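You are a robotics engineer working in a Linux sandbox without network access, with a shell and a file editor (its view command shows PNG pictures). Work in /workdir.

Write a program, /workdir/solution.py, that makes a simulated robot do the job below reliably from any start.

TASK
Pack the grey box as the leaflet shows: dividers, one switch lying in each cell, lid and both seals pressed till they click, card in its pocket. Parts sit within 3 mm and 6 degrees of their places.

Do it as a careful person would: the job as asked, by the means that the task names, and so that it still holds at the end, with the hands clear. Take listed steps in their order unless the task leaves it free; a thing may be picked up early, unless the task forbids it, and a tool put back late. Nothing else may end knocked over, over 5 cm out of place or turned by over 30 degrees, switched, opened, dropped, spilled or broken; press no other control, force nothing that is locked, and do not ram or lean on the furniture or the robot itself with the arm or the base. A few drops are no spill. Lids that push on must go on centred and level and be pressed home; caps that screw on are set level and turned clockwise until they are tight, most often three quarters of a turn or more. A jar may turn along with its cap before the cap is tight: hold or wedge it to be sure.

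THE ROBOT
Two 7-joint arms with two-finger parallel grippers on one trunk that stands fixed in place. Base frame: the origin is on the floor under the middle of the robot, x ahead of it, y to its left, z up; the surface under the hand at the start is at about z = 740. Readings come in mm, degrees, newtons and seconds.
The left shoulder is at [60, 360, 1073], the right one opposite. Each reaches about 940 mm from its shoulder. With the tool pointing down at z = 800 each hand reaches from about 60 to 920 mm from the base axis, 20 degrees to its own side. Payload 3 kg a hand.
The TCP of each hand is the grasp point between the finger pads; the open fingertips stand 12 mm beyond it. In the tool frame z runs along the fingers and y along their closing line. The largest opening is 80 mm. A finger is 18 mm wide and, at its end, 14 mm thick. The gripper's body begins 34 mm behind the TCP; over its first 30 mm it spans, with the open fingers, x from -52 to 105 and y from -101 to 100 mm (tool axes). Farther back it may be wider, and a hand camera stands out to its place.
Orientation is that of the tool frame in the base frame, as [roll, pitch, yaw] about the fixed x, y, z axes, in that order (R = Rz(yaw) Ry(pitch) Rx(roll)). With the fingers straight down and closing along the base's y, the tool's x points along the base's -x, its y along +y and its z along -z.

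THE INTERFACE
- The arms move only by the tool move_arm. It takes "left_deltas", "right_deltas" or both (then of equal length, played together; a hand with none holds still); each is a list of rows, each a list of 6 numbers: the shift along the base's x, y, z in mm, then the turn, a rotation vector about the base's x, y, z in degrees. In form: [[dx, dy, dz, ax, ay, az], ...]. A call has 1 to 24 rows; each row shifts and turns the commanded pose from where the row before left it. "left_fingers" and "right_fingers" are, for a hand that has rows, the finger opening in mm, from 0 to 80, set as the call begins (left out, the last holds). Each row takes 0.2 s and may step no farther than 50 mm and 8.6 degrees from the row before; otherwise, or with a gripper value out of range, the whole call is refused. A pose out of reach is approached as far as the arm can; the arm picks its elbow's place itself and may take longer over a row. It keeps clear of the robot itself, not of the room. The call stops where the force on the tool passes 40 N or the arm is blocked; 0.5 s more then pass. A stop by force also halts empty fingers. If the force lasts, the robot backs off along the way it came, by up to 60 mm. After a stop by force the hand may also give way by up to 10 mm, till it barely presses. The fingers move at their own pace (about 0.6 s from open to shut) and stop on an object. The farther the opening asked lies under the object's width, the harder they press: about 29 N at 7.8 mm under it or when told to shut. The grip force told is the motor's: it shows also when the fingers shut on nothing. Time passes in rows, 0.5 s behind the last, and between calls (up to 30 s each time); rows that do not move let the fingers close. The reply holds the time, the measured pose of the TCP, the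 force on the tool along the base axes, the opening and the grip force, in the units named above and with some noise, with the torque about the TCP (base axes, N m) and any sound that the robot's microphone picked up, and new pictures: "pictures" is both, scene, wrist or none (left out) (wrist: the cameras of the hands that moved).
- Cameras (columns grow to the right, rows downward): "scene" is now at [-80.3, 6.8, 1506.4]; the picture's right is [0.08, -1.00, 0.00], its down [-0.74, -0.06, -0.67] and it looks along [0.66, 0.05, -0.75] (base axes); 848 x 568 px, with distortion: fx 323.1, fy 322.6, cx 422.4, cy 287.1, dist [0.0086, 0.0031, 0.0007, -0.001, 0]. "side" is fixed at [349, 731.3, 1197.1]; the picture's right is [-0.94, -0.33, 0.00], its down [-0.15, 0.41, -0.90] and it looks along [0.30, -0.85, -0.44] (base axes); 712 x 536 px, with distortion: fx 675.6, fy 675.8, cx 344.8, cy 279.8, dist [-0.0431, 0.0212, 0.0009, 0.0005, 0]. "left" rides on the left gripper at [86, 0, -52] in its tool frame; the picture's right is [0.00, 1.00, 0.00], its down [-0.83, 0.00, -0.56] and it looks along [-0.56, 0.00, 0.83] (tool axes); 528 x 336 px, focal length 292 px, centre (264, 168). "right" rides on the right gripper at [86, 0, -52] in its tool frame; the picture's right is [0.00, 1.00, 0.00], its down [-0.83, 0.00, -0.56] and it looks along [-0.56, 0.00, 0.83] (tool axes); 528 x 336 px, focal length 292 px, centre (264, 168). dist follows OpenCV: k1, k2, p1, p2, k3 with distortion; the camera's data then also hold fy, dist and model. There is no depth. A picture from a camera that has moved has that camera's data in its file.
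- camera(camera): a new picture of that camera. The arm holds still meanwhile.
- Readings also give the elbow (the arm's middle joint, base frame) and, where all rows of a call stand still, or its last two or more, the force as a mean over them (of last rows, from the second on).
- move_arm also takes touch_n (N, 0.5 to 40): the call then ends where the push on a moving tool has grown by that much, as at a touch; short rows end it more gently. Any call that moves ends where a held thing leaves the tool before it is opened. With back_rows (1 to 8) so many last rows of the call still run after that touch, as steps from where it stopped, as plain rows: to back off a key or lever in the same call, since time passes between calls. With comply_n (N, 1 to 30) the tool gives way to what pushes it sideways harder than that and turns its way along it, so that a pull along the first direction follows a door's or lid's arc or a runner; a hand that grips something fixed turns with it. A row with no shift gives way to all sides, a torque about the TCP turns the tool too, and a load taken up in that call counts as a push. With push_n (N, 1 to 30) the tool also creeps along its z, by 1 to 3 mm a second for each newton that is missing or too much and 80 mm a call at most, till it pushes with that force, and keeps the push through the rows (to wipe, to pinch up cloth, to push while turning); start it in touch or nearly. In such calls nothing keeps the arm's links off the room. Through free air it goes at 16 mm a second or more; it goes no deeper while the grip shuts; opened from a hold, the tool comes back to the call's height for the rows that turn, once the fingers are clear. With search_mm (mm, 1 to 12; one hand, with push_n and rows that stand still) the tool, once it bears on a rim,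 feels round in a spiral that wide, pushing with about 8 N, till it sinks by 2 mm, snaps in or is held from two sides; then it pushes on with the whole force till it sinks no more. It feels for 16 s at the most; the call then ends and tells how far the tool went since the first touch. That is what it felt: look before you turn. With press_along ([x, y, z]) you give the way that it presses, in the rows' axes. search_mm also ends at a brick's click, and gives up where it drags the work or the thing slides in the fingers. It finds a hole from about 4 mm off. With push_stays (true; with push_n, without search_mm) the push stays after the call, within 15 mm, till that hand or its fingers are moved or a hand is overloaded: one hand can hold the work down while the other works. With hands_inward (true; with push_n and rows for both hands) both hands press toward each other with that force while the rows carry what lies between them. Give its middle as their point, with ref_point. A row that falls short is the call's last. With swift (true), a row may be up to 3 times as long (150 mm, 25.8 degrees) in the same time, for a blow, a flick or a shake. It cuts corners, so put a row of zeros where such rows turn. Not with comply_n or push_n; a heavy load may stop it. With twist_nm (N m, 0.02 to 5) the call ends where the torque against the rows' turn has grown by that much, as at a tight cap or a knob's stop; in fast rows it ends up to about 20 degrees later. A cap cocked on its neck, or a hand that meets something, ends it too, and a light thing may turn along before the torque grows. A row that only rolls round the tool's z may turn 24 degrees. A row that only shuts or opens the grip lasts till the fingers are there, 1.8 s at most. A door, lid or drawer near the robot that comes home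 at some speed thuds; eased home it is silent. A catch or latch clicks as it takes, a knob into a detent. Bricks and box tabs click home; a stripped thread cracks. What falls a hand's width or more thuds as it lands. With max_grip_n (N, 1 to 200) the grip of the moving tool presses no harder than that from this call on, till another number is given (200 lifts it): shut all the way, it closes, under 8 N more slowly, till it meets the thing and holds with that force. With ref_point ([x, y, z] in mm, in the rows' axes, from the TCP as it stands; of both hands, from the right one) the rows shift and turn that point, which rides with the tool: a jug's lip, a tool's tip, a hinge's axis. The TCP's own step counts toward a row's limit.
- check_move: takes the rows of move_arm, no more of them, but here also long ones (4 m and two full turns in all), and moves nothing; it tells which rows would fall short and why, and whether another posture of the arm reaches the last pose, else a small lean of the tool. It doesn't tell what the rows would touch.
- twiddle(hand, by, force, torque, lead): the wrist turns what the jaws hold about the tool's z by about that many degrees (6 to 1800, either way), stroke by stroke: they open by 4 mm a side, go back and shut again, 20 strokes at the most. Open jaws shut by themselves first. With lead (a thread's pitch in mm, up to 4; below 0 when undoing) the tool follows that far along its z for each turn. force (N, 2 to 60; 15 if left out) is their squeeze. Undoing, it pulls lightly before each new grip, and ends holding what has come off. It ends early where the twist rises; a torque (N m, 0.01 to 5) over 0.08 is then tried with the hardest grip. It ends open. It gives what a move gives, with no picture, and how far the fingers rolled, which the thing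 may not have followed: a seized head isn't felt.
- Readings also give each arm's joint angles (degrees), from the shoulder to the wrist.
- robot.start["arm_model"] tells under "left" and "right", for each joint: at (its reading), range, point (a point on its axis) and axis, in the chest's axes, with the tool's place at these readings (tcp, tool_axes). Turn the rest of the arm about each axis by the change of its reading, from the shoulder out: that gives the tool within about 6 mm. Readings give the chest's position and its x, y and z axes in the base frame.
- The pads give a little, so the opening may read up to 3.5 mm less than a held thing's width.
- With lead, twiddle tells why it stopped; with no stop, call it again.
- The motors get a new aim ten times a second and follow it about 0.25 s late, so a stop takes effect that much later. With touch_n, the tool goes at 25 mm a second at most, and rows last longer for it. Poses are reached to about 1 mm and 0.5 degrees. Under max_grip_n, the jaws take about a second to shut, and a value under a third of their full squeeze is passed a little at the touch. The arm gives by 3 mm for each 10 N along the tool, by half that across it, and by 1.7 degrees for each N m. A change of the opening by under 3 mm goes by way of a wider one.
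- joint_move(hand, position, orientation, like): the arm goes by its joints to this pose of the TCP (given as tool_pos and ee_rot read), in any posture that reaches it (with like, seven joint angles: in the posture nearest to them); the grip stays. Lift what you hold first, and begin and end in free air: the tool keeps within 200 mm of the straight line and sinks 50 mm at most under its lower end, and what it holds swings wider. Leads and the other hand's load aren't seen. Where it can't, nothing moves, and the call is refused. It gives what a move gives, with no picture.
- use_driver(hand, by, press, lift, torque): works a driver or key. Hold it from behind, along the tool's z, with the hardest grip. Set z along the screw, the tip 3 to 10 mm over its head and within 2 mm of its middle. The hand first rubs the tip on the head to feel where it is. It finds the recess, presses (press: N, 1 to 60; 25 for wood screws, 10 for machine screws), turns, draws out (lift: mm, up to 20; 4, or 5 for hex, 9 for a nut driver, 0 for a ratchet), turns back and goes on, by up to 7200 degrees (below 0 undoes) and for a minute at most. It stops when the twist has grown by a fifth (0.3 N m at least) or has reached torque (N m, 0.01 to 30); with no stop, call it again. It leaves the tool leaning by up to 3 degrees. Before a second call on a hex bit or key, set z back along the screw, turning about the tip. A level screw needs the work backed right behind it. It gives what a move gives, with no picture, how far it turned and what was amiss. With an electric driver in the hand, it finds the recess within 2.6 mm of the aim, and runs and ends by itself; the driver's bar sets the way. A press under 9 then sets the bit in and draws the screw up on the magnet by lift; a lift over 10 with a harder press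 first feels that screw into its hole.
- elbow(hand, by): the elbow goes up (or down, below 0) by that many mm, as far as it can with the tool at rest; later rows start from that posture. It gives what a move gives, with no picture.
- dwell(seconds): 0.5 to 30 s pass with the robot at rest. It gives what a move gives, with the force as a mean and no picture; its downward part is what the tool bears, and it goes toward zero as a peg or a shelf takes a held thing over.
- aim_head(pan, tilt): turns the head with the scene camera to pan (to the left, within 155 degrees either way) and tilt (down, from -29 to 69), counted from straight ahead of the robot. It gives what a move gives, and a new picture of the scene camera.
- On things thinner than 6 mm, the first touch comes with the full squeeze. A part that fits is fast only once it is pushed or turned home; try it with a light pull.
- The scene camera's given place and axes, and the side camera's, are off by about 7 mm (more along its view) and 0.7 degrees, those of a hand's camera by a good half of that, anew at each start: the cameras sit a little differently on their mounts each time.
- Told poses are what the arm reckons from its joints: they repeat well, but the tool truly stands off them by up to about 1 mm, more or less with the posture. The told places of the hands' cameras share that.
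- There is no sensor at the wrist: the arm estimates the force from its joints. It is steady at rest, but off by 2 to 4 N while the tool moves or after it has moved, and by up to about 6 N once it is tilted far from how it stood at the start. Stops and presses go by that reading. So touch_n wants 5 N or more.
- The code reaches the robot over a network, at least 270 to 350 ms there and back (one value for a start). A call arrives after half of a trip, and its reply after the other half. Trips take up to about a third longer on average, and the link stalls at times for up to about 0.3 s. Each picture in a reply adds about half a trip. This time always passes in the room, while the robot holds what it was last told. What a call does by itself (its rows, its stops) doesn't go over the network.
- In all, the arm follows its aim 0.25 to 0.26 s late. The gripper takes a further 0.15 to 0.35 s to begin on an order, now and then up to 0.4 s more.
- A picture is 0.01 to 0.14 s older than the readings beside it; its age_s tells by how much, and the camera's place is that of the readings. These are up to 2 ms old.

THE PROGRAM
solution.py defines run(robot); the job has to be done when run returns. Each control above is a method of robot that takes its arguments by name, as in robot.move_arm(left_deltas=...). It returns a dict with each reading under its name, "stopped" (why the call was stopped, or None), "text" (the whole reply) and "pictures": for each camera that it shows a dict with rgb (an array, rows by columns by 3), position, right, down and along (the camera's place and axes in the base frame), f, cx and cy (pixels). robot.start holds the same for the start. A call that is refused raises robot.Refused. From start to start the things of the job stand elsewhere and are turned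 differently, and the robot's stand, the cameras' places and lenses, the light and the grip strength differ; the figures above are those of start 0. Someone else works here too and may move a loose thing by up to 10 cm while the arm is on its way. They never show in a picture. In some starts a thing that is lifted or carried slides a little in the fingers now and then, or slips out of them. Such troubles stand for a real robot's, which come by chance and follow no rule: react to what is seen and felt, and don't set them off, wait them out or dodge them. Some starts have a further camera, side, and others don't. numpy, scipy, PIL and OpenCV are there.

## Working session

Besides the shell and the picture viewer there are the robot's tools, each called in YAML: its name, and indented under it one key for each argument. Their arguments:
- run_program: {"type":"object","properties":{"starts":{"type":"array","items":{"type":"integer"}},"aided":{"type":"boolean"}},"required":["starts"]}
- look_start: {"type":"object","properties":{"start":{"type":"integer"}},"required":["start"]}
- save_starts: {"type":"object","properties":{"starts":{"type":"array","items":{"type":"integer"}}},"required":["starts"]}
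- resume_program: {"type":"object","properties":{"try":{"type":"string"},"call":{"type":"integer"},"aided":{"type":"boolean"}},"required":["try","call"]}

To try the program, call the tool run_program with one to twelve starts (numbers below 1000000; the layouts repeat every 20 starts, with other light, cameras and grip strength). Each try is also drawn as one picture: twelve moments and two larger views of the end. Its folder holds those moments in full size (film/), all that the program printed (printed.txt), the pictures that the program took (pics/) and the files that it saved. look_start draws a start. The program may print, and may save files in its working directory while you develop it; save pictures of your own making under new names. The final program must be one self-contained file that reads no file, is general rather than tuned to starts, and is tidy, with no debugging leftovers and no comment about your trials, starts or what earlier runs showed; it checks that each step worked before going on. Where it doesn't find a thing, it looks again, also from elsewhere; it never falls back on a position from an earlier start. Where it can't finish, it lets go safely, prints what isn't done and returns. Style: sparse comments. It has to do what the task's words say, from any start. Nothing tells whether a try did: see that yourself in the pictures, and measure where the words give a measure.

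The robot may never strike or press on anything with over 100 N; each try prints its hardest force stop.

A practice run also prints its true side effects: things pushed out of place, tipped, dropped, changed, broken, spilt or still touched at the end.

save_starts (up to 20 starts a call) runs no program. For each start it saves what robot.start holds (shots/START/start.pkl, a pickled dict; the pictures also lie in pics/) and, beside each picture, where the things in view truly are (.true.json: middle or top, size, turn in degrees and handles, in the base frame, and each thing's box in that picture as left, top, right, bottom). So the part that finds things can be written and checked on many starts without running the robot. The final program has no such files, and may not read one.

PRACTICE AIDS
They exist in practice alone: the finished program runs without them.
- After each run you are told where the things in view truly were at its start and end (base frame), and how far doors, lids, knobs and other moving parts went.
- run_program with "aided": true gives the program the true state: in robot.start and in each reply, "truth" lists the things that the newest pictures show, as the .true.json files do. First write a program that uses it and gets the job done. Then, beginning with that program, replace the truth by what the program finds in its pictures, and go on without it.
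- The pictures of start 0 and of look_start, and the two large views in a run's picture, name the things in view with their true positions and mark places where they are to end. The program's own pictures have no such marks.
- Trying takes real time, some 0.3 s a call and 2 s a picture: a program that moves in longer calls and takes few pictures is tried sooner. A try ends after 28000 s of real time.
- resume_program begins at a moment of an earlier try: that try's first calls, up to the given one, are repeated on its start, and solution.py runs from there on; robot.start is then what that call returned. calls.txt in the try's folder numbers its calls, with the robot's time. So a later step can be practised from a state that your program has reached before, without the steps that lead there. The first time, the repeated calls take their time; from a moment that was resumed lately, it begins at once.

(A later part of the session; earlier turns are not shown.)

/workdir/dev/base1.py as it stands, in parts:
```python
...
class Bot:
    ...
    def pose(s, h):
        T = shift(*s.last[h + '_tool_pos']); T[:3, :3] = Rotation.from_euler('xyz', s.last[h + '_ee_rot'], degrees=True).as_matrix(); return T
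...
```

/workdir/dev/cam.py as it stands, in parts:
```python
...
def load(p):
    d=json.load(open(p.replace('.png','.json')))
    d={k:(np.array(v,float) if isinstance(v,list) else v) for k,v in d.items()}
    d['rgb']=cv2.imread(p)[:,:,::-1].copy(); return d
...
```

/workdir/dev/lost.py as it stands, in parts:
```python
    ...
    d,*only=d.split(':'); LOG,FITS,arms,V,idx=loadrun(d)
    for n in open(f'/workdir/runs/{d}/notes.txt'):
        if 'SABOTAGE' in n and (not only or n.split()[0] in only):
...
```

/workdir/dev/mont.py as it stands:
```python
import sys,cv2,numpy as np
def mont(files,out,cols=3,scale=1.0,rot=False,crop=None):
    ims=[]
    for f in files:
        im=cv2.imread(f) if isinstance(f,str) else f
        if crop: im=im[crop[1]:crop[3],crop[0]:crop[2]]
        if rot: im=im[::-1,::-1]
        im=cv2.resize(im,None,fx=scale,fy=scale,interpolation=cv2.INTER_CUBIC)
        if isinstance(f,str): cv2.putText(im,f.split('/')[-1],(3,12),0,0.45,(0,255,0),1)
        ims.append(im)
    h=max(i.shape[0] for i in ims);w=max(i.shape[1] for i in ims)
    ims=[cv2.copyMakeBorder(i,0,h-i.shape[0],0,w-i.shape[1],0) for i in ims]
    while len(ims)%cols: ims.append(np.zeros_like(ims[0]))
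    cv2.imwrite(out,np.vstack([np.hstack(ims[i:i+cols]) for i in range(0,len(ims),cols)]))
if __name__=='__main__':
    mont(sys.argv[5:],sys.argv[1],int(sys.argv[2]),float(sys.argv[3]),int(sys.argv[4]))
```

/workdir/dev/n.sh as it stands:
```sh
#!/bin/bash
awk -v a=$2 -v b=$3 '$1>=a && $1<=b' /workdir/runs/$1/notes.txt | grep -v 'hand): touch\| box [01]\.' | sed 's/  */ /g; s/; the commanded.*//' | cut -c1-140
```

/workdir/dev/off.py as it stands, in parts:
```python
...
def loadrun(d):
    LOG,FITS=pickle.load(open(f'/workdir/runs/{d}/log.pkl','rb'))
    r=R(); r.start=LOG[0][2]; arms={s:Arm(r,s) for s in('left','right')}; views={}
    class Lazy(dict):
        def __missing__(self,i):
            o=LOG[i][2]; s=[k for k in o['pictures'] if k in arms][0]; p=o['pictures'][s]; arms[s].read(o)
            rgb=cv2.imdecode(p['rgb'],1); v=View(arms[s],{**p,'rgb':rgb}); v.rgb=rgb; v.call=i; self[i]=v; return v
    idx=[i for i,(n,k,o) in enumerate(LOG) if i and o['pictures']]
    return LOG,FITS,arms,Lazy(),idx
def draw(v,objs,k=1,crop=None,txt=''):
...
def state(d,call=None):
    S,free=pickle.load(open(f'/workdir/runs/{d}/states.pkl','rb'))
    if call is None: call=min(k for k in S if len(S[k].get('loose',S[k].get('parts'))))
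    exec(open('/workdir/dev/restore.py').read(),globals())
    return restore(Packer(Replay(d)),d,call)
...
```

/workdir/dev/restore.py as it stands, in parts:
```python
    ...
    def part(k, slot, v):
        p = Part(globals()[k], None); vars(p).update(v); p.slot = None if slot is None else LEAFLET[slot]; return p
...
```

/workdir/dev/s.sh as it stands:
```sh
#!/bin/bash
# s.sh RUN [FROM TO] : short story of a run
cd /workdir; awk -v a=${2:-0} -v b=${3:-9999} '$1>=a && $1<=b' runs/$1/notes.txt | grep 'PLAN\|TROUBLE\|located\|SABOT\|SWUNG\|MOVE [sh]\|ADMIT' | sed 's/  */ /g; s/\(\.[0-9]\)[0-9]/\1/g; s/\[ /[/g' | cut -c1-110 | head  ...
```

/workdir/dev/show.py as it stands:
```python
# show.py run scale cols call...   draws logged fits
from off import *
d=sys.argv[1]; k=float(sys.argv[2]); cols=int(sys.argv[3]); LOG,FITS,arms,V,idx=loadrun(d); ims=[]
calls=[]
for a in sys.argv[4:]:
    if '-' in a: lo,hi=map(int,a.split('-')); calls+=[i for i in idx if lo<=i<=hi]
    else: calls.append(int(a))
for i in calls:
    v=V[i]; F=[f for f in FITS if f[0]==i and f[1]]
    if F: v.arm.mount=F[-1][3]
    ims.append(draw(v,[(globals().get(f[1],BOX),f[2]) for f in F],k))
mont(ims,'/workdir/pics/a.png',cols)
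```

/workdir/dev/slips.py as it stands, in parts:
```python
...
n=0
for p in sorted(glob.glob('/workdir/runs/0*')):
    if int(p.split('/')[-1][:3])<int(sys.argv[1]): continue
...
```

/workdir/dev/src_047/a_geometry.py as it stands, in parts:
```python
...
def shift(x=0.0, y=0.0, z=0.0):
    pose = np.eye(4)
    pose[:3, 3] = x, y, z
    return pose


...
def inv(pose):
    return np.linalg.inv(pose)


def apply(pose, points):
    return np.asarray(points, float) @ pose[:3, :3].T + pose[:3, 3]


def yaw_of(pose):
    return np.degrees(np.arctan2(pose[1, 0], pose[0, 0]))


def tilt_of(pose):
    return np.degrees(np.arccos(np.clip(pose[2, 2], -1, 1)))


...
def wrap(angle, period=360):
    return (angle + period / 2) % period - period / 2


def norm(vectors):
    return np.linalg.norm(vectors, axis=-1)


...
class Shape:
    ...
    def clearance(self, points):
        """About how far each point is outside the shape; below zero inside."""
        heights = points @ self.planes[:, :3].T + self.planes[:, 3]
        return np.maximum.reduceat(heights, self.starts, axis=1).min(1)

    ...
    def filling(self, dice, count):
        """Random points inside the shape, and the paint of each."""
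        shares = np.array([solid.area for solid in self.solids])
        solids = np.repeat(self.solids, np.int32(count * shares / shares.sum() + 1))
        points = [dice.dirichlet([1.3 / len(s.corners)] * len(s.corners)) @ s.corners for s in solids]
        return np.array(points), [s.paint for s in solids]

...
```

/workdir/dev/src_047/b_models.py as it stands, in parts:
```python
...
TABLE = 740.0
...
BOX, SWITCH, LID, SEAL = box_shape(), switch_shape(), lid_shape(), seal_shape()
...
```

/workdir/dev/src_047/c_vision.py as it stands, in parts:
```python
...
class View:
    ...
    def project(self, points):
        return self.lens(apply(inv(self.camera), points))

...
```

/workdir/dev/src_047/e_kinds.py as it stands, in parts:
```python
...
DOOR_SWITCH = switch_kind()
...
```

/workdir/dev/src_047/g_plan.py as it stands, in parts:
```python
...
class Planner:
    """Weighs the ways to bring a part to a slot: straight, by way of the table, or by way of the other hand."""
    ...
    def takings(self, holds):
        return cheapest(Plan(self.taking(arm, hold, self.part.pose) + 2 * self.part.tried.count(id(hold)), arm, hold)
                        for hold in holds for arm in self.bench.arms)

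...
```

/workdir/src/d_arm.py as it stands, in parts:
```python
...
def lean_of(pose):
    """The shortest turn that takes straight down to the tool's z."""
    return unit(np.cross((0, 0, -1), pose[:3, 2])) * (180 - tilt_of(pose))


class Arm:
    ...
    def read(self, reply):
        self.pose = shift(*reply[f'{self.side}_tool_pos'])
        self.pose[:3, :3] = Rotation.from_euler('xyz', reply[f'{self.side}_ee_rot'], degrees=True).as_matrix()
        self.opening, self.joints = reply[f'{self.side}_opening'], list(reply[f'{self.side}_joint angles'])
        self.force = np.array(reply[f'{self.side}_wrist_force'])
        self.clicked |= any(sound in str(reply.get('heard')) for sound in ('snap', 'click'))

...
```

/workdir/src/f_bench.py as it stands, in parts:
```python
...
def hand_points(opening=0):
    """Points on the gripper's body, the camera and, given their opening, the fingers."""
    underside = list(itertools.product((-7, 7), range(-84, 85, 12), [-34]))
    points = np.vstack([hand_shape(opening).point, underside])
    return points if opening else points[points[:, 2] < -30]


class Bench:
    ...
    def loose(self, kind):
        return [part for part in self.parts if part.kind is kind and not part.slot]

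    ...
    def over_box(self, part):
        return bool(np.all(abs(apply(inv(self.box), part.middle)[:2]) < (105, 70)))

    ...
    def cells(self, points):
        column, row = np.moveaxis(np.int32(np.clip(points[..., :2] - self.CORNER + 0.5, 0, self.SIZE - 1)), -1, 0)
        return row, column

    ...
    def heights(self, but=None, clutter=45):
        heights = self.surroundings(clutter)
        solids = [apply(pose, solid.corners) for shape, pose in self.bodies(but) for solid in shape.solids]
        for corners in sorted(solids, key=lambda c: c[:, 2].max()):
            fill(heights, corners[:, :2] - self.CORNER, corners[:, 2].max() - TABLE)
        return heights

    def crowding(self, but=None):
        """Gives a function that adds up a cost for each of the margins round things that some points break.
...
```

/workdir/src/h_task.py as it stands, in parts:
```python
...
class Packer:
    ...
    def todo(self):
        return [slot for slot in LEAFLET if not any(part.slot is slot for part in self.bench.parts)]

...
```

```bash
cd /workdir/dev && cat > slides.py <<'EOF'
from off import *
import collections
N=collections.Counter(); shown=0
for p in sorted(glob.glob('/workdir/runs/0*')):
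    d=p.split('/')[-1]
    if int(d[:3])<int(sys.argv[1]): continue
    try: LOG=pickle.load(open(p+'/log.pkl','rb'))[0]; notes=open(p+'/notes.txt').read().split('\n')
    except Exception: continue
    grips=[int(n.split()[0]) for n in notes if '   grip' in n]; helds=[(int(n.split()[0]),n) for n in notes if ' held ' in n and '!!' not in n]
    for g in grips:
        h=[x for x in helds if g<x[0]<g+8]
        if not h or not LOG[g][2].get('truth'): continue
        h,n=h[0]; s=[x for x in('left','right') if x+'_deltas' in LOG[g][1]][0]; name=n.split()[2]
        if any('SABOT' in q and g<=int(q.split()[0])<=h for q in notes if q): continue
        def rel(i):
            o=LOG[i][2]; T=shift(*o[s+'_tool_pos']); T[:3,:3]=Rotation.from_euler('xyz',o[s+'_ee_rot'],degrees=True).as_matrix()
            c=[t for t in o['truth'] if name in t['name']]
            if not c: return None
            t=min(c,key=lambda t:norm(np.array(t['centre'])-T[:3,3])); return apply(inv(T),t['centre']),t['tilt'],wrap(t['yaw']-yaw_of(T))
        a,b=rel(g),rel(h)
        if a is None or b is None: continue
        N[name]+=1
        if norm(b[0]-a[0])>1.7 or (abs(b[1]-a[1])>1 and a[1]<2):
            shown+=1
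            if shown<40: print(d,g,name,(b[0]-a[0]).round(1),a[1],b[1],round(b[2]-a[2]),n[n.index('['):])
print(N,shown)
EOF
python3 slides.py 23 | sed 's/  */ /g'
```

```text
023_start1 94 switch [ 0.2 -0.5 -0.3] 1 6 -359 [-0.11 0.35 -0.13 0.32 -0.13 0.01] 7.10
023_start1 147 switch [-0.3 0.4 0.6] 0 6 358 [ 0.15 0.48 0. 0.12 0.96 -0.06] 7.10
023_start1 163 switch [-2.2 -0.3 8. ] 1 26 -357 [ 0.9 0.3 -0.03 -0.03 -0.18 -0.11] 7.10
023_start1 179 switch [-0.7 0.5 1.5] 2 7 0 [ 0.14 0.78 0.41 0.35 -2.52 -0.04] 7.10
023_start1 198 switch [-0.8 -0. 0.4] 1 5 359 [-0.7 -0.27 -0.53 -0.28 1.3 0.02] 7.10
023_start2 77 switch [ 1.1 -0.7 -0. ] 0 6 0 [ 0.14 -0.31 -0.12 0.11 0.75 0.12] 7.30
023_start2 123 switch [-0.5 0.8 -0. ] 1 7 0 [ 0.02 0.51 0.21 0.3 -0.16 0.02] 7.30
023_start2 156 switch [ 1. 0. -0.7] 1 5 0 [-0.18 -0.06 -0.11 -0.01 0.78 0.2 ] 7.30
023_start2 172 switch [ 0.6 0.2 -0.3] 0 5 -360 [-0.12 -0.24 -0.13 0.04 0.91 0.17] 7.30
023_start3 77 switch [-1. -0.6 0.2] 1 6 0 [ 0.03 -0.29 0.22 0.18 -1.35 0.11] 7.50
023_start3 106 switch [ 0. -0.1 0.3] 0 6 359 [-0.38 0.27 -0.07 0.12 0.09 0.09] 7.50
023_start3 162 switch [-0.5 -0.5 1.3] 1 7 0 [ 0.14 -0.4 0.32 0.17 -1.52 0.03] 7.50
023_start3 199 switch [ 0.4 0.9 -0.3] 1 5 -1 [-0.14 0.12 0.02 0.06 0.47 0.24] 7.50
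023_start3 215 switch [ 0. 0.5 -0.5] 1 6 359 [ 0.24 0.45 -0.04 0.28 0.76 -0.12] 7.50
023_start4 22 short [ 0.1 -1.7 3.2] 1 5 0 [-0.11 -0.57 -0.05 -0.34 0.58 -0.28] 2.20
023_start4 82 switch [-0.1 0.1 0.3] 1 7 0 [ 0.23 0.25 -0. 0.34 0.52 -0.12] 7.00
023_start4 98 switch [ 0.3 -0.5 -0.8] 1 5 0 [-0.15 -0. -0.47 -0.14 0.93 0.2 ] 7.00
023_start4 115 switch [ 0.3 -1.3 0.3] 1 7 360 [-0.02 -0.16 0.15 0.39 0.24 -0.16] 7.00
023_start4 133 switch [ 0.9 0.8 -0.1] 1 5 360 [-0.12 -0.34 -0.36 -0.13 1.01 0.09] 7.00
023_start4 161 switch [ 0.1 -0.8 -0.2] 1 5 -359 [ 0.25 -0.05 -0.16 0.06 0.75 -0.06] 7.00
023_start5 116 switch [ 0.2 -0.1 -0.7] 1 7 -360 [-0.1 0.6 0.36 0.3 0.54 0.06] 7.20
023_start5 159 switch [-0.5 0.4 0.8] 1 6 359 [ 0.08 -0.11 0.25 -0.17 -1.65 0.15] 7.20
023_start5 207 switch [-3.2 -0. 7.1] 1 23 -358 [-0.71 -0.35 0.14 -0.02 -0.6 0.03] 6.90
023_start5 232 switch [0. 0.3 0.1] 0 6 0 [-0.1 0.34 0.08 0.16 0.67 0.11] 7.20
023_start5 248 switch [-0.8 -0.6 0.6] 1 6 0 [ 0.22 -0.46 0.08 0.24 -2.25 0.08] 7.20
023_start6 153 switch [-0. 1.1 0. ] 1 7 0 [-0.31 0.35 0.08 0.12 0.8 -0.06] 7.20
023_start6 193 switch [-0. 0.3 0. ] 1 7 0 [-0.21 0.1 0. 0.15 0.45 -0.21] 6.80
023_start7 149 switch [ 1.2 0.6 -0.6] 1 6 0 [ 0.26 0.11 0.01 0.17 1.02 -0.01] 6.90
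023_start7 166 switch [-0.8 0.5 1.4] 0 7 1 [ 0.13 -0.51 0.37 0.33 -2.87 -0.09] 6.90
023_start8 77 switch [ 0.2 -0.2 0.6] 1 5 0 [-0.53 1.08 -0.06 -0.04 1.29 0.49] 7.10
023_start8 93 switch [0.2 0.4 0.1] 0 6 0 [-0.82 0.37 0.02 0.06 1.09 0.3 ] 7.10
023_start8 136 switch [ 0.3 -0.4 0.2] 1 6 0 [-1.2 0.13 -0.12 -0.02 -0.15 -0.01] 7.40
023_start8 169 switch [-0.3 0.6 -0.1] 1 5 360 [-0.04 -0.28 -0.13 -0.09 0.74 0.26] 7.40
023_start8 256 card [-0.2 1.9 -0.3] 3 0 0 [-0.66 -0.59 0.04 0.21 -0.41 -0.15] 0.70
026_start13 84 switch [ 0.4 -0.1 -0.4] 0 5 -359 [-0.3 0.04 -0.02 -0. 0.39 0.33] 7.00
026_start13 102 switch [-0.7 -0.1 2.2] 1 8 -358 [ 1.02 0.23 0.22 0.21 -0.5 0.03] 7.00
026_start13 149 switch [-0.2 -0. 5.4] 1 16 0 [ 1.15 0.83 0.1 -0.05 0.13 0.06] 7.10
026_start13 164 switch [ 0.2 -0. -0.5] 1 5 -1 [-0.14 -0.78 0.02 0.01 0.66 0.18] 7.10
026_start13 181 switch [-0.6 1. -0.6] 1 7 -359 [-0.23 0.26 0.08 0.34 0.33 -0.11] 7.10
Counter({'switch': 390, 'short': 100, 'seal': 83, 'long': 74, 'card': 41, 'lid': 37}) 244
```

```bash
cd /workdir/dev && sed -i "s/or (abs(b\[1\]-a\[1\])>1 and a\[1\]<2):/or (abs(b[1]-a[1])>1 and a[1]<2 and name not in ('switch','card')):/" slides.py && python3 slides.py 26 | sed 's/  */ /g'
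```

```text
026_start13 102 switch [-0.7 -0.1 2.2] 1 8 -358 [ 1.02 0.23 0.22 0.21 -0.5 0.03] 7.00
026_start13 149 switch [-0.2 -0. 5.4] 1 16 0 [ 1.15 0.83 0.1 -0.05 0.13 0.06] 7.10
026_start13 673 seal [-0.4 0.5 -0.3] 1 4 -1 [-0.39 0.28 -0.04 0.05 -1.73 -0.02] 12.80
026_start13 706 seal [-0.4 -0.8 -0. ] 1 4 -1 [-0.96 0.08 -0.06 0.13 -1.62 -0.05] 12.80
026_start16 218 switch [-6.9 0.9 12.8] 1 42 5 [-0.19 -0.34 0.14 -0.02 -0.19 0.05] 7.00
026_start16 384 seal [ 0.6 -0.1 0.5] 0 2 1 [-0.75 -0.01 0.28 0.06 -2.24 -0.04] 12.90
026_start9 22 short [ 1.3 1.7 -0.2] 1 0 0 [-0.4 0.32 -0.04 0.18 0.17 0. ] 2.20
026_start9 156 switch [-0. -1.8 -0.8] 1 5 360 [-0.46 -0.49 -0.15 -0.07 0.32 0.36] 7.00
031_start11 120 switch [-1.5 0.3 0.7] 0 5 360 [-0.01 0.22 0.28 0.3 -0.96 0.08] 7.20
031_start13 123 switch [-5.8 0.2 15.2] 1 45 -357 [-0.62 0.07 -0.07 -0.1 0.45 0.15] 6.80
031_start13 575 card [-0.8 1.4 -0.6] 49 1 0 [ 0.08 -0.5 -0.03 0.44 0.22 -0.25] 0.70
031_start17 43 short [-0.9 2.1 -1.1] 1 0 0 [-0.02 0.3 -0.03 0.07 0.3 -0.14] 2.30
031_start17 136 long [ 0.9 0.9 -0.2] 1 98 -180 [-0.39 -0.23 -0.1 -0.15 0.33 -0.1 ] 2.30
031_start17 150 long [ 40.9 -375.4 -77.5] 98 99 -186 [-0.46 0.07 -0.12 0.06 0.4 0. ] 2.30
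031_start17 176 long [ 1.4 -1.5 -0.5] 0 1 0 [ 0.39 0.42 -0.19 -0.35 0.98 -0.3 ] 2.30
031_start9 22 short [1.5 1.3 0.2] 0 0 1 [-0.39 0.18 -0.03 0.25 0.12 -0.14] 2.20
031_start9 124 switch [ 0.2 2.4 -0.2] 0 0 -1 [-0.05 0.73 -0.37 0.21 -0.3 -0.13] 48.40
031_start9 138 switch [2.5 0.4 0.3] 0 6 0 [ 0.35 0.13 -0.01 0.32 -0.21 0.01] 7.00
031_start9 157 switch [-0.7 1.7 0. ] 0 6 -359 [ 0.14 -0.15 0.07 0.14 0.49 0.19] 7.00
031_start9 242 switch [-0.3 -1.9 -0. ] 0 1 0 [0.18 0.25 0.08 0.26 0.29 0.1 ] 7.00
033_start15 109 long [-0.3 -0.5 3.7] 0 1 -1 [-0.02 -0.13 0.1 -0. -0.95 -0.19] 2.10
033_start15 307 switch [-1. -0.3 1.7] 2 12 0 [ 0.69 -0.53 0.19 0.1 -0.66 -0.25] 7.00
033_start16 238 switch [ 0. -0.7 1.6] 0 11 0 [ 0.94 0.32 -0.01 0.18 -1.09 -0.11] 7.30
033_start16 332 switch [-3.6 -0.3 13.5] 6 46 -351 [-1.02 -0.54 -0.07 -0.07 0.23 -0.11] 7.30
039_start5 67 long [0.5 0.1 3.5] 0 2 360 [-0.02 0.07 0.14 0.01 -0.82 0.24] 2.20
039_start6 23 short [-0.2 -0.7 1.6] 1 2 0 [-0.27 -0.06 -0.01 0.02 -0.03 -0.01] 2.30
042_start1 31 switch [ 1.1 1.4 -0.3] 1 1 -1 [ 0.42 -0.08 0.03 0.04 0.12 -0. ] 7.10
044_start1 22 switch [-1.6 -0.4 -1.6] 179 89 -154 [ 0.11 0.01 -0.06 -0.02 -0.39 -0.01] 7.10
046_start11 106 switch [-1.4 0.7 2. ] 4 6 -359 [-0.02 -0.11 0.49 -0.09 -2.29 0.4 ] 7.00
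046_start13 120 switch [ 1.7 -0.3 3.7] 1 14 1 [-0.41 0.2 -0.1 0.08 2.37 0. ] 22.60
046_start13 134 switch [-4. -1.1 12.8] 1 41 6 [-0.3 -0.23 0.07 0.05 -0.03 -0.1 ] 6.60
046_start7 23 short [ 2. -0.3 2.9] 0 3 0 [-0.61 0.47 -0.04 0.14 0.09 0.51] 2.10
046_start7 425 seal [-0.6 -2. -0.4] 99 2 143 [-0.05 0.5 -0.07 -0.03 -0.05 -0. ] 12.60
046_start9 23 short [1.9 1.3 0.2] 0 0 0 [ 0.04 0.02 -0.04 0.12 0.25 0.18] 2.20
046_start9 44 short [1.8 0.9 0.7] 0 0 0 [-0.45 0. -0.03 0.06 -0.14 0.23] 2.20
046_start9 88 switch [-1.2 1.3 -0.1] 2 6 -360 [-0.39 -0.06 -0.3 -0.13 0.74 0.41] 7.00
046_start9 184 switch [-0. 1.7 0.3] 2 8 0 [ 0. 0.02 -0.01 -0.2 0.6 0.48] 7.00
046_start9 202 switch [-1.8 0.5 -0.6] 1 10 360 [-0.2 0.02 -0.06 0.31 0.94 -0.08] 7.00
046_start9 220 switch [-1. 1.5 -0.5] 1 10 358 [ 0.11 -0.11 -0.09 0.1 0.08 0.22] 7.00
Counter({'switch': 327, 'short': 84, 'seal': 69, 'long': 65, 'card': 34, 'lid': 30}) 50
```

```bash
cd /workdir && dev/s.sh 048_start36 145 260 50; dev/n.sh 048_start36 149 175 | head -30; cd dev; python3 show.py 048_start37 1 2 48 50 52 72; cp ../pics/a.png ../pics/b.png; python3 show.py 048_start36 1 2 150 151 152 240 241 242
```

```text
149 TROUBLE a part slipped out of the fingers
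153 located switch 0.9 0.8 [-67.6 -23.9 29.6 86.5 -30.5 62.3]
153 PLAN switch drag 2.1 right [645.4 -27.0 -9.4] [651.8 -36.6 -25.1] hold 0 90.0 0.0
162 located switch 1 0.8 [-64.7 -24.2 30.8 83.5 -47.4 44.4]
162 PLAN switch drag 2.1 right [644.8 -30.0 -24.6] [636.1 -29.2 -24.9] hold 0 -90.0 0.0
171 located switch 0.9 0.8 [-63.9 -21.6 29.7 75.4 -47.1 42.8]
171 PLAN switch drag 2.1 right [647.3 -31.0 -29.2] [666.6 -33.6 -22.3 ] hold 0 90.0 0.0
180 located switch 0.8 0.7 [-59.2 -9.7 24.6 63.6 -13.6 48.8]
180 PLAN switch drag 2.1 right [659.5 -35.6 -31.8] [645.5 -35.3 -41.5] hold 0 90.0 0.0
189 located switch 1.0 0.8 [-64.5 -22.8 30.9 86.8 -43.6 48.2]
189 PLAN switch drag 2.1 right [646.1 -30.2 -20.5] [636.2 -41.4 -24.7] hold 0 -90.0 0.0
198 located switch 1.0 0.8 [-65.3 -18.6 29.6 80.7 -40.1 50.8]
198 PLAN switch drag 2.1 right [650.6 -29.5 -21.1] [667.9 -31.5 -24.1] hold 0 90.0 0.0
207 located switch 0.8 0.7 [-59.5 -8.4 24.4 63.1 -14.4 45.5]
207 PLAN switch drag 2.1 right [660.9 -35.1 -35.1 ] [647.4 -32.7 -36.1] hold 0 90.0 0.0
216 located switch 1.0 0.8 [-65.1 -23.3 30.6 87.2 -41.7 48.9]
216 PLAN switch drag 2.1 right [645.7 -29.4 -20.1] [652.0 -34.3 -26.6] hold 0 -90.0 0.0
225 located switch 1 0.7 [-64.1 -18.5 29.7 77.8 -44.7 45.6]
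225 PLAN switch drag 2.1 right [650.3 -30.4 -26.2 ] [665.7 -33.6 -22.6] hold 0 90.0 0.0
234 located switch 0.8 0.7 [-59.5 -7.1 24.8 62.1 -18.3 42.9 ]
234 PLAN switch drag 2.1 right [662.1 -35.0 -37.7] [646.5 -36.0 -38.0] hold 0 90.0 0.0
242 located switch 0.9 0.7 [-63.6 -12.8 8.6 25.4 8.9 32.3]
242 TROUBLE a switch is out of reach
245 located switch 1 0.7 [-63.6 -12.9 8.5 25.0 8.7 32.2]
245 TROUBLE a switch is out of reach
248 located switch 1 0.7 [-63.6 -12.9 8.6 25.0 8.7 32.3]
248 TROUBLE a switch is out of reach
251 located switch 1 0.7 [-63.6 -12.8 8.5 25.2 8.7 32.3]
251 TROUBLE a switch is out of reach
254 located switch 1 0.7 [-63.7 -12.8 8.5 25.3 8.6 32.1]
149 !! stopped in row 13 (left hand): the held thing left the tool
149 TROUBLE a part slipped out of the fingers
153 box 3.00 0.89 3191 [ 0.05 -0.18 -0.12 0.05 0.03 -0.1 ]
153 locate [(0.98, 0.8, 450), (0.64, 0.47, 467), (0.64, 0.5, 382), (0.6, 0.44, 361)]
153 located switch 0.98 0.80 [-67.67 -23.96 29.68 86.55 -30.56 62.31]
153 PLAN switch drag 2.15 right [645.4 -27.01 -9.46] [651.8 -36.62 -25.19] hold 0 90.00 0.00
157 feel True [ 1.04 0.13 5.55 0.09 -0.18 -0.02] [ 1.4 -0.3 2.7]
162 box 3.00 0.86 2670 [-0.27 -0.11 0.07 0.03 0.02 0. ]
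162 located switch 1 0.83 [-64.77 -24.29 30.87 83.56 -47.4 44.48]
162 PLAN switch drag 2.14 right [644.8 -30.02 -24.65] [636.11 -29.24 -24.95] hold 0 -90.00 0.00
166 feel True [ 0.07 1.48 5.75 0.11 0.09 -0.15] [-0.2 -0.1 1.5]
171 box 3.00 0.84 2527 [-0.07 -0.17 0.09 0.03 0.01 0.02]
171 locate [(0.98, 0.81, 509), (0.63, 0.42, 499), (0.59, 0.47, 491), (0.59, 0.49, 408)]
171 located switch 0.98 0.81 [-63.92 -21.69 29.7 75.49 -47.12 42.84]
171 PLAN switch drag 2.17 right [647.31 -31.08 -29.26] [666.6 -33.65 -22.3 ] hold 0 90.00 0.00
175 feel True [ 0.06 0.25 5.62 -0.1 -0. -0.34] [1.4 0.4 1.5]Traceback (most recent call last):
  File "/workdir/dev/show.py", line 9, in <module>
    v=V[i]; F=[f for f in FITS if f[0]==i and f[1]]
      ~^^^
  File "/workdir/dev/off.py", line 14, in __missing__
    o=LOG[i][2]; s=[k for k in o['pictures'] if k in arms][0]; p=o['pictures'][s]; arms[s].read(o)
                   ~~~~~~~~~~~~~~~~~~~~~~~~~~~~~~~~~~~~~~~^^^
IndexError: list index out of range
```

```bash
cd /workdir/dev; cat show.py; cat > crop.py <<'EOF'
# crop.py run scale cols bx by half calls... : crops round a point given in the box frame
from off import *
d,k,cols,bx,by,half=sys.argv[1],int(sys.argv[2]),int(sys.argv[3]),float(sys.argv[4]),float(sys.argv[5]),int(sys.argv[6])
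LOG,FITS,arms,V,idx=loadrun(d); S=pickle.load(open(f'/workdir/runs/{d}/states.pkl','rb'))[0]; ims=[]
for c in sys.argv[7:]:
    bare=c.endswith('b'); i=max(j for j in idx if j<=int(c.rstrip('b'))); v=V[i]; st=S[max(j for j in S if j<=i)]
    v.arm.mount=st['arms'][v.arm.side=='right'][0]
    u=np.int32(np.clip(v.project(apply(st['box'],(bx,by,20))),half,v.size-half))
    F=[f for f in FITS if f[0]==i and f[1] and f[1]!='BOX' and not bare]
    ims.append(draw(v,[(globals()[f[1]],f[2]) for f in F],k,(u[0]-half,u[1]-half,u[0]+half,u[1]+half)))
while len(ims)%cols: ims.append(ims[0]*0)
cv2.imwrite('/workdir/pics/a.png',np.vstack([np.hstack(ims[i:i+cols]) for i in range(0,len(ims),cols)]))
EOF
python3 crop.py 048_start36 3 3 -64 -25 55 151b 152b 153 178b 179b 180 240b 241b 242
```

```text
# show.py run scale cols call...   draws logged fits
from off import *
d=sys.argv[1]; k=float(sys.argv[2]); cols=int(sys.argv[3]); LOG,FITS,arms,V,idx=loadrun(d); ims=[]
calls=[]
for a in sys.argv[4:]:
    if '-' in a: lo,hi=map(int,a.split('-')); calls+=[i for i in idx if lo<=i<=hi]
    else: calls.append(int(a))
for i in calls:
    v=V[i]; F=[f for f in FITS if f[0]==i and f[1]]
    if F: v.arm.mount=F[-1][3]
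    ims.append(draw(v,[(globals().get(f[1],BOX),f[2]) for f in F],k))
mont(ims,'/workdir/pics/a.png',cols)
```

View /workdir/pics/b.png

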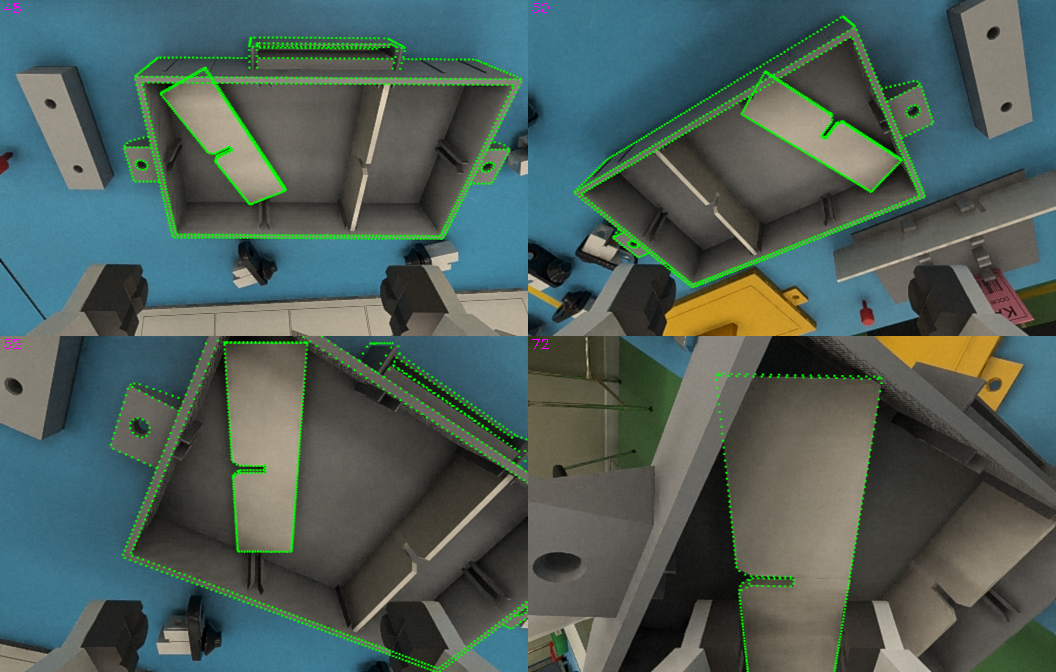

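View /workdir/pics/a.png

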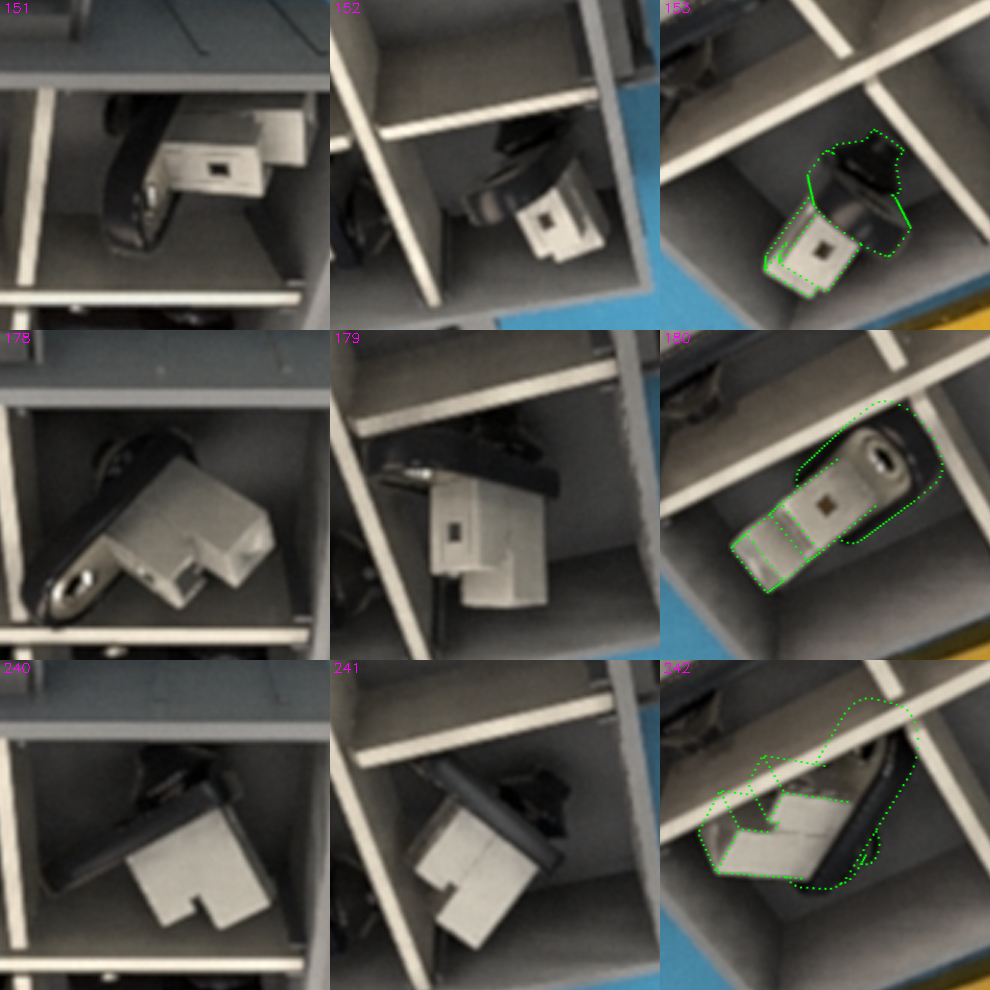

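```bash
cd /workdir/dev; python3 slips.py 23 | sed 's/  */ /g'
```

```text
023_start1 126 ished switch dt 2.8 tcp [-278. -7. 82.] -> (array([-247., 19., 11.]), 11)
023_start3 138 ished switch dt 2.3 tcp [ 191. -191. 88.] -> (array([ 186., -261., 11.]), 0)
023_start4 151 ished switch dt 4.0 tcp [-162. -4. 88.] -> (array([-133., 43., 11.]), 0)
026_start16 239 ished switch dt 3.1 tcp [ 79. -34. 77.] -> (array([ 80., -49., 51.]), 0)
026_start16 375 ed push seal dt 4.3 tcp [ 90. -38. 114.] -> (array([ 81., -79., 7.]), 90)
031_start13 159 ished switch dt 3.1 tcp [-126. 34. 91.] -> (array([-159., 42., 11.]), 0)
039_start1 111 ished switch dt 3.0 tcp [-54. -18. 89.] -> (array([-51., -30., 15.]), 180)
039_start4 369 kanban card dt 4.0 tcp [ 1. -63. 117.] -> (array([ 11., -70., 41.]), 27)
039_start6 290 ed push seal dt 4.0 tcp [-46. -79. 90.] -> (array([ -26., -106., 13.]), 0)
046_start13 358 kanban card dt 2.7 tcp [ 45. -139. 115.] -> (array([ 91., -259., 1.]), 90)
046_start7 285 ed push seal dt 3.2 tcp [111. -2. 80.] -> (array([112., -27., 12.]), 180)
047_start15 260 ished switch dt 2.3 tcp [-238. 288. 43.] -> (array([-248., 281., 11.]), 0)
047_start18 24 hort divider dt 4.9 tcp [ 32. -17. 83.] -> (array([38., -6., 5.]), 90)
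048_start36 149 ished switch dt 3.9 tcp [ 12. -30. 89.] -> (array([-64., -35., 31.]), 86)
49 runs
```

```bash
cd /workdir/dev; cat restore.py; cat > k2.py <<'EOF'
from off import *
for d,c in [('048_start36',c) for c in (153,162,180,242)]:
    P=state(d,c); b=P.bench; part=[p for p in b.loose(DOOR_SWITCH) if b.over_box(p)][0]
    pl=Planner(b,part,P.todo()[0],b.crowding(part)); L=inv(b.box)@part.pose
    print(c,'up in part',L[2,:3],'top',apply(L,SWITCH.corners)[:,2].max(),'low',apply(L,SWITCH.corners)[:,2].min())
    for p in pl.takings(part.kind.holds)[:3]: print('  ',round(p.cost,1),p.arm.side,p.hold.width,p.hold.room,p.hold.cost,lean_of(part.pose@p.hold.grasp),pl.crowding(apply(part.pose@p.hold.grasp,hand_points(p.hold.width+p.hold.room))))
EOF
python3 k2.py; sed -n 1,201p ../src/a_geometry.py
```

```text
def restore(P, d, call):
    S, free = pickle.load(open(f'/workdir/runs/{d}/states.pkl', 'rb')); s = S[call]; b = P.bench; b.box = s['box']; b.rack = s.get('rack')
    b.sights = cv2.imdecode(free, 0) if free.shape != (620, 500) else cv2.resize(np.uint8(free), (1000, 1240), interpolation=cv2.INTER_NEAREST)
    for a, t in zip(P.arms, s['arms']): a.mount, a.table, a.aim = t
    def part(k, slot, v):
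        p = Part(globals()[k], None); vars(p).update(v); p.slot = None if slot is None else LEAFLET[slot]; return p
    if 'parts' not in s:
        s['parts'] = [(k, None, v) for k, v in s['loose']] + [(k, [i for i, l in enumerate(LEAFLET) if norm(l.places[0][:3, 3] - v['place'][:3, 3]) < 1][0], v) for k, v in s['packed']]
        if s['shell'] == 'CLOSED_BOX': s['parts'].append(('BOX_LID', 9, dict(place=LEAFLET[9].places[0], pose=b.box @ LEAFLET[9].places[0])))
    b.parts = [part(*x) for x in s['parts']]
    for a, i in zip(P.arms, s['loads']): a.load = None if i is None else b.parts[i]
    if any(a.load for a in P.arms) and 'part' in s: P.part, P.slot = b.parts[s['part']], LEAFLET[s['slot']]
    b.survey = lambda: None
    return P
def _run(robot): experiment(restore(Packer(robot), *RESUME))
153 up in part [0.85 0.52 0.07] top 50.495031560207174 low 3.9184185089705856
162 up in part [ 0.85  0.52 -0.05] top 50.33074462107436 low 3.790129805335937
180 up in part [0.56 0.69 0.46] top 45.093282303237416 low 4.214188699502685
"""Packs the switch box: dividers, six switches, lid, two seals and the kanban card.

Lengths are in mm, angles in degrees. A pose is a 4 x 4 matrix in the base frame.
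"""
import itertools
from collections import Counter, namedtuple
from contextlib import suppress
from functools import cache, cached_property

import cv2
import numpy as np
from scipy.ndimage import gaussian_filter1d
from scipy.optimize import least_squares, linear_sum_assignment
from scipy.spatial import ConvexHull
from scipy.spatial.transform import Rotation


# ---------------------------------------------------------------- poses

def shift(x=0.0, y=0.0, z=0.0):
    pose = np.eye(4)
    pose[:3, 3] = x, y, z
    return pose


def turn(x=0.0, y=0.0, z=0.0):
    pose = np.eye(4)
    pose[:3, :3] = cv2.Rodrigues(np.radians([x, y, z]))[0]
    return pose


def raised(pose, by):
    return shift(z=by) @ pose


def nudge(six):
    return shift(*six[:3]) @ turn(*six[3:])


def six_of(pose):
    return np.r_[pose[:3, 3], Rotation.from_matrix(pose[:3, :3]).as_rotvec(degrees=True)]


def inv(pose):
    return np.linalg.inv(pose)


def apply(pose, points):
    return np.asarray(points, float) @ pose[:3, :3].T + pose[:3, 3]


def yaw_of(pose):
    return np.degrees(np.arctan2(pose[1, 0], pose[0, 0]))


def tilt_of(pose):
    return np.degrees(np.arccos(np.clip(pose[2, 2], -1, 1)))


def levelled(pose, pivot):
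    """The pose turned upright about one of its own points."""
    return shift(*apply(pose, pivot)) @ turn(z=yaw_of(pose)) @ shift(*-np.array(pivot))


def wrap(angle, period=360):
    return (angle + period / 2) % period - period / 2


def norm(vectors):
    return np.linalg.norm(vectors, axis=-1)


def unit(vector):
    return vector / max(norm(vector), 1e-9)


def step_between(a, b):
    """The shift and the turn, both in base axes, that take pose a to pose b."""
    return np.r_[b[:3, 3] - a[:3, 3], Rotation.from_matrix(b[:3, :3] @ a[:3, :3].T).as_rotvec(degrees=True)]


def stepped(pose, step):
    moved = turn(*step[3:]) @ pose
    moved[:3, 3] = pose[:3, 3] + step[:3]
    return moved


# ---------------------------------------------------------------- shapes

class Solid:
    """A convex body of one colour, with sample points along its edges."""

    def __init__(self, corners, paint, spacing=2.5):
        self.corners, self.paint = np.array(corners, float), paint
        hull = ConvexHull(self.corners)
        self.area = hull.area
        self.planes = np.unique(hull.equations.round(5) + 0.0, axis=0)
        samples = []
        for face, others in enumerate(hull.neighbors):
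            for k, other in enumerate(others):
                first, second = hull.equations[[face, other], :3]
                if other < face or first @ second > 0.9999:
                    continue
                a, b = self.corners[np.delete(hull.simplices[face], k)]
                count = max(1, int(norm((b - a) / spacing)))
                samples += [[a + (b - a) * (i + 0.5) / count, (b - a) / norm(b - a), first, second]
                            for i in range(count)]
        self.samples = np.array(samples)


def block(xs, ys, zs, paint, spacing=2.5):
    return Solid(list(itertools.product(xs, ys, zs)), paint, spacing)


def ring(centre, radius, axis, count=20):
    angles = (np.arange(count) + 0.5) * 2 * np.pi / count
    circle = np.c_[np.cos(angles), np.sin(angles)] * radius
    return np.insert(circle, axis, 0, axis=1) + centre


class Shape:
    """A union of solids. Lines are further closed outlines drawn on it, each with the normal of its face."""

    def __init__(self, solids, lines=()):
        self.solids, self.lines = solids, lines
        self.corners = np.vstack([s.corners for s in solids])
        self.middle = (self.corners.min(0) + self.corners.max(0)) / 2
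        self.radius = norm(self.corners - self.middle).max()
        self.planes = np.vstack([s.planes for s in solids])
        self.starts = np.cumsum([0] + [len(s.planes) for s in solids[:-1]])
        samples = np.vstack([s.samples for s in solids])
        paints = np.concatenate([[s.paint] * len(s.samples) for s in solids])
        point, _, first, second = samples.transpose(1, 0, 2)
        seam = np.zeros(len(point), bool)
        for a, b in ((first, second), (second, first)):
            onward = b - a * np.sum(a * b, 1, keepdims=True)
            seam |= self.clearance(point + 0.3 * onward / norm(onward)[:, None] - 0.02 * a) < 0
        samples, paints = list(samples[~seam]), list(paints[~seam])
        for outline, normal in lines:
            for a, b in zip(outline, np.roll(outline, 1, 0)):
                samples.append([(a + b) / 2, (b - a) / norm(b - a), normal, normal])
                paints.append('line')
        self.point, self.tangent, self.first, self.second = np.array(samples, float).transpose(1, 0, 2)
        self.paint = np.array(paints)
        sharp = np.sum(self.first * self.second, 1) < 0.8
        self.crease = sharp & ~np.isin(self.paint, ('black', 'pink')) | (self.paint == 'line')

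    def clearance(self, points):
        """About how far each point is outside the shape; below zero inside."""
        heights = points @ self.planes[:, :3].T + self.planes[:, 3]
        return np.maximum.reduceat(heights, self.starts, axis=1).min(1)

    def hides(self, points, eye, margin=-0.05):
        """How much of the way from each point to the eye lies behind the shape, grown by margin; zero if none."""
        near = points @ self.planes[:, :3].T + self.planes[:, 3] - margin
        slope = eye @ self.planes[:, :3].T + self.planes[:, 3] - margin - near
        slope[np.abs(slope) < 1e-9] = 1e-9
        cross = -near / slope
        enter = np.maximum.reduceat(np.where(slope < 0, cross, 0), self.starts, axis=1).clip(0)
        leave = np.minimum.reduceat(np.where(slope > 0, cross, 1), self.starts, axis=1).clip(None, 1)
        return np.max(leave * (enter < leave), axis=1)

    def filling(self, dice, count):
        """Random points inside the shape, and the paint of each."""
        shares = np.array([solid.area for solid in self.solids])
        solids = np.repeat(self.solids, np.int32(count * shares / shares.sum() + 1))
        points = [dice.dirichlet([1.3 / len(s.corners)] * len(s.corners)) @ s.corners for s in solids]
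        return np.array(points), [s.paint for s in solids]

    def rests(self):
        """The clearly different turns in which the shape can lie on a level surface."""
        planes = ConvexHull(self.corners).equations
        centre = np.average([s.corners.mean(0) for s in self.solids], 0, [s.area for s in self.solids])
        feet = centre - planes[:, :3] * (planes @ np.r_[centre, 1])[:, None]
        downs = []
        for down in sorted(planes[np.max(feet @ planes[:, :3].T + planes[:, 3], 1) < 0.5, :3], key=lambda n: -abs(n).max()):
            if all(down @ other < 0.75 for other in downs):
                downs.append(down)
        return [Rotation.align_vectors([(0, 0, -1)], [down])[0].as_matrix() for down in downs]

    def edges_from(self, eye):
        """Indices of the edge samples that show from the eye."""
        sight = eye - self.point
        first, second = np.sum(sight * self.first, 1) > 0, np.sum(sight * self.second, 1) > 0
        index = np.flatnonzero((first != second) | (first & second & self.crease))
        return index[self.hides(self.point[index], eye) <= 0]

    @cached_property
    def aspects(self):
        """Directions all round the shape and, for each, 56 of the edge samples that show from there."""
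        heights, angles = np.linspace(-1, 1, 300), np.arange(300) * np.pi * (3 - np.sqrt(5))
        ways = np.c_[np.c_[np.cos(angles), np.sin(angles)] * np.sqrt(1 - heights[:, None] ** 2), heights]
        shown = [self.edges_from(self.middle + 250 * way) for way in ways]
        return ways, np.array([index[np.arange(56) * len(index) // 56] for index in shown])


def joined(base, bodies):
    """One shape made of a base and of others, each at its pose on it."""
    solids = [Solid(apply(pose, solid.corners), solid.paint) for shape, pose in bodies for solid in shape.solids]
    lines = [(apply(pose, outline), normal) for shape, pose in bodies for outline, normal in shape.lines]
    return Shape(base.solids + solids, [*base.lines, *lines])Traceback (most recent call last):
  File "/workdir/dev/k2.py", line 3, in <module>
    P=state(d,c); b=P.bench; part=[p for p in b.loose(DOOR_SWITCH) if b.over_box(p)][0]
                                  ~~~~~~~~~~~~~~~~~~~~~~~~~~~~~~~~~~~~~~~~~~~~~~~~~~^^^
IndexError: list index out of range
```

```bash
cd /workdir/dev; cat > settle.py <<'EOF'
# settle.py KIND n : quasi-static random resting poses in/on the box (box frame) -> /tmp/poses_KIND.pkl
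from off import *
kind=globals()[sys.argv[1]]; n=int(sys.argv[2]); run,call=sys.argv[3],int(sys.argv[4]); spread=eval(sys.argv[5])
P=state(run,call); b=P.bench
b.parts=[p for p in b.parts if p.slot or not b.over_box(p)]
H=b.heights().astype(float)+TABLE; rng=np.random.default_rng(1); sh=kind.shape
pts=np.vstack([sh.corners,sh.point[::2]]+([sh.filling(rng,900)[0]] if kind.racked else []))
g=rng.uniform(sh.corners.min(0),sh.corners.max(0),(20000,3)); com=g[sh.clearance(g)<0].mean(0); pts=pts-com
def height(R,xy):
    w=pts@R.swapaxes(1,2); w[...,:2]+=xy[:,None]
    return np.max(H[b.cells(w)]-w[...,2],1)
R=Rotation.from_quat(rng.normal(size=(n,4))).as_matrix()
if kind is DOOR_SWITCH:
    R[:n//2]=(Rotation.from_rotvec(rng.normal(size=(n//2,3))*0.7)).as_matrix()@b.box[:3,:3]
xy=apply(b.box,np.c_[rng.uniform(*spread,(n,2)),np.zeros(n)])[:,:2]; h=height(R,xy)
for it in range(2500):
    s=rng.choice([0.2,0.6,1.5]); d=rng.normal(size=(n,2))*s; r=rng.normal(size=(n,3))*s/sh.radius*1.3
    R2=Rotation.from_rotvec(r).as_matrix()@R; h2=height(R2,xy+d)
    ok=h2<h-0.06*np.hypot(norm(d),norm(r)*sh.radius/2)
    R[ok]=R2[ok]; xy[ok]+=d[ok]; h[ok]=h2[ok]
out=[]
for k in range(n):
    T=shift(*xy[k],h[k]); T[:3,:3]=R[k]; out.append(T@shift(*-com))
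pickle.dump((run,call,out),open(f'poses_{sys.argv[1]}.pkl','wb'))
print(np.histogram([tilt_of(T) for T in out],range(0,181,15))[0], np.histogram(h-TABLE,range(0,70,5))[0])
EOF
time python3 settle.py DOOR_SWITCH 120 048_start36 153 '((-92,-50),(92,-3))'
```

```text
[71  0  2  1  0 12 12  1  1  1  0 19] [ 0  0 86  5 18  6  1  1  0  3  0  0  0]
real	0m5.613s
user	0m5.842s
sys	0m0.076s
```

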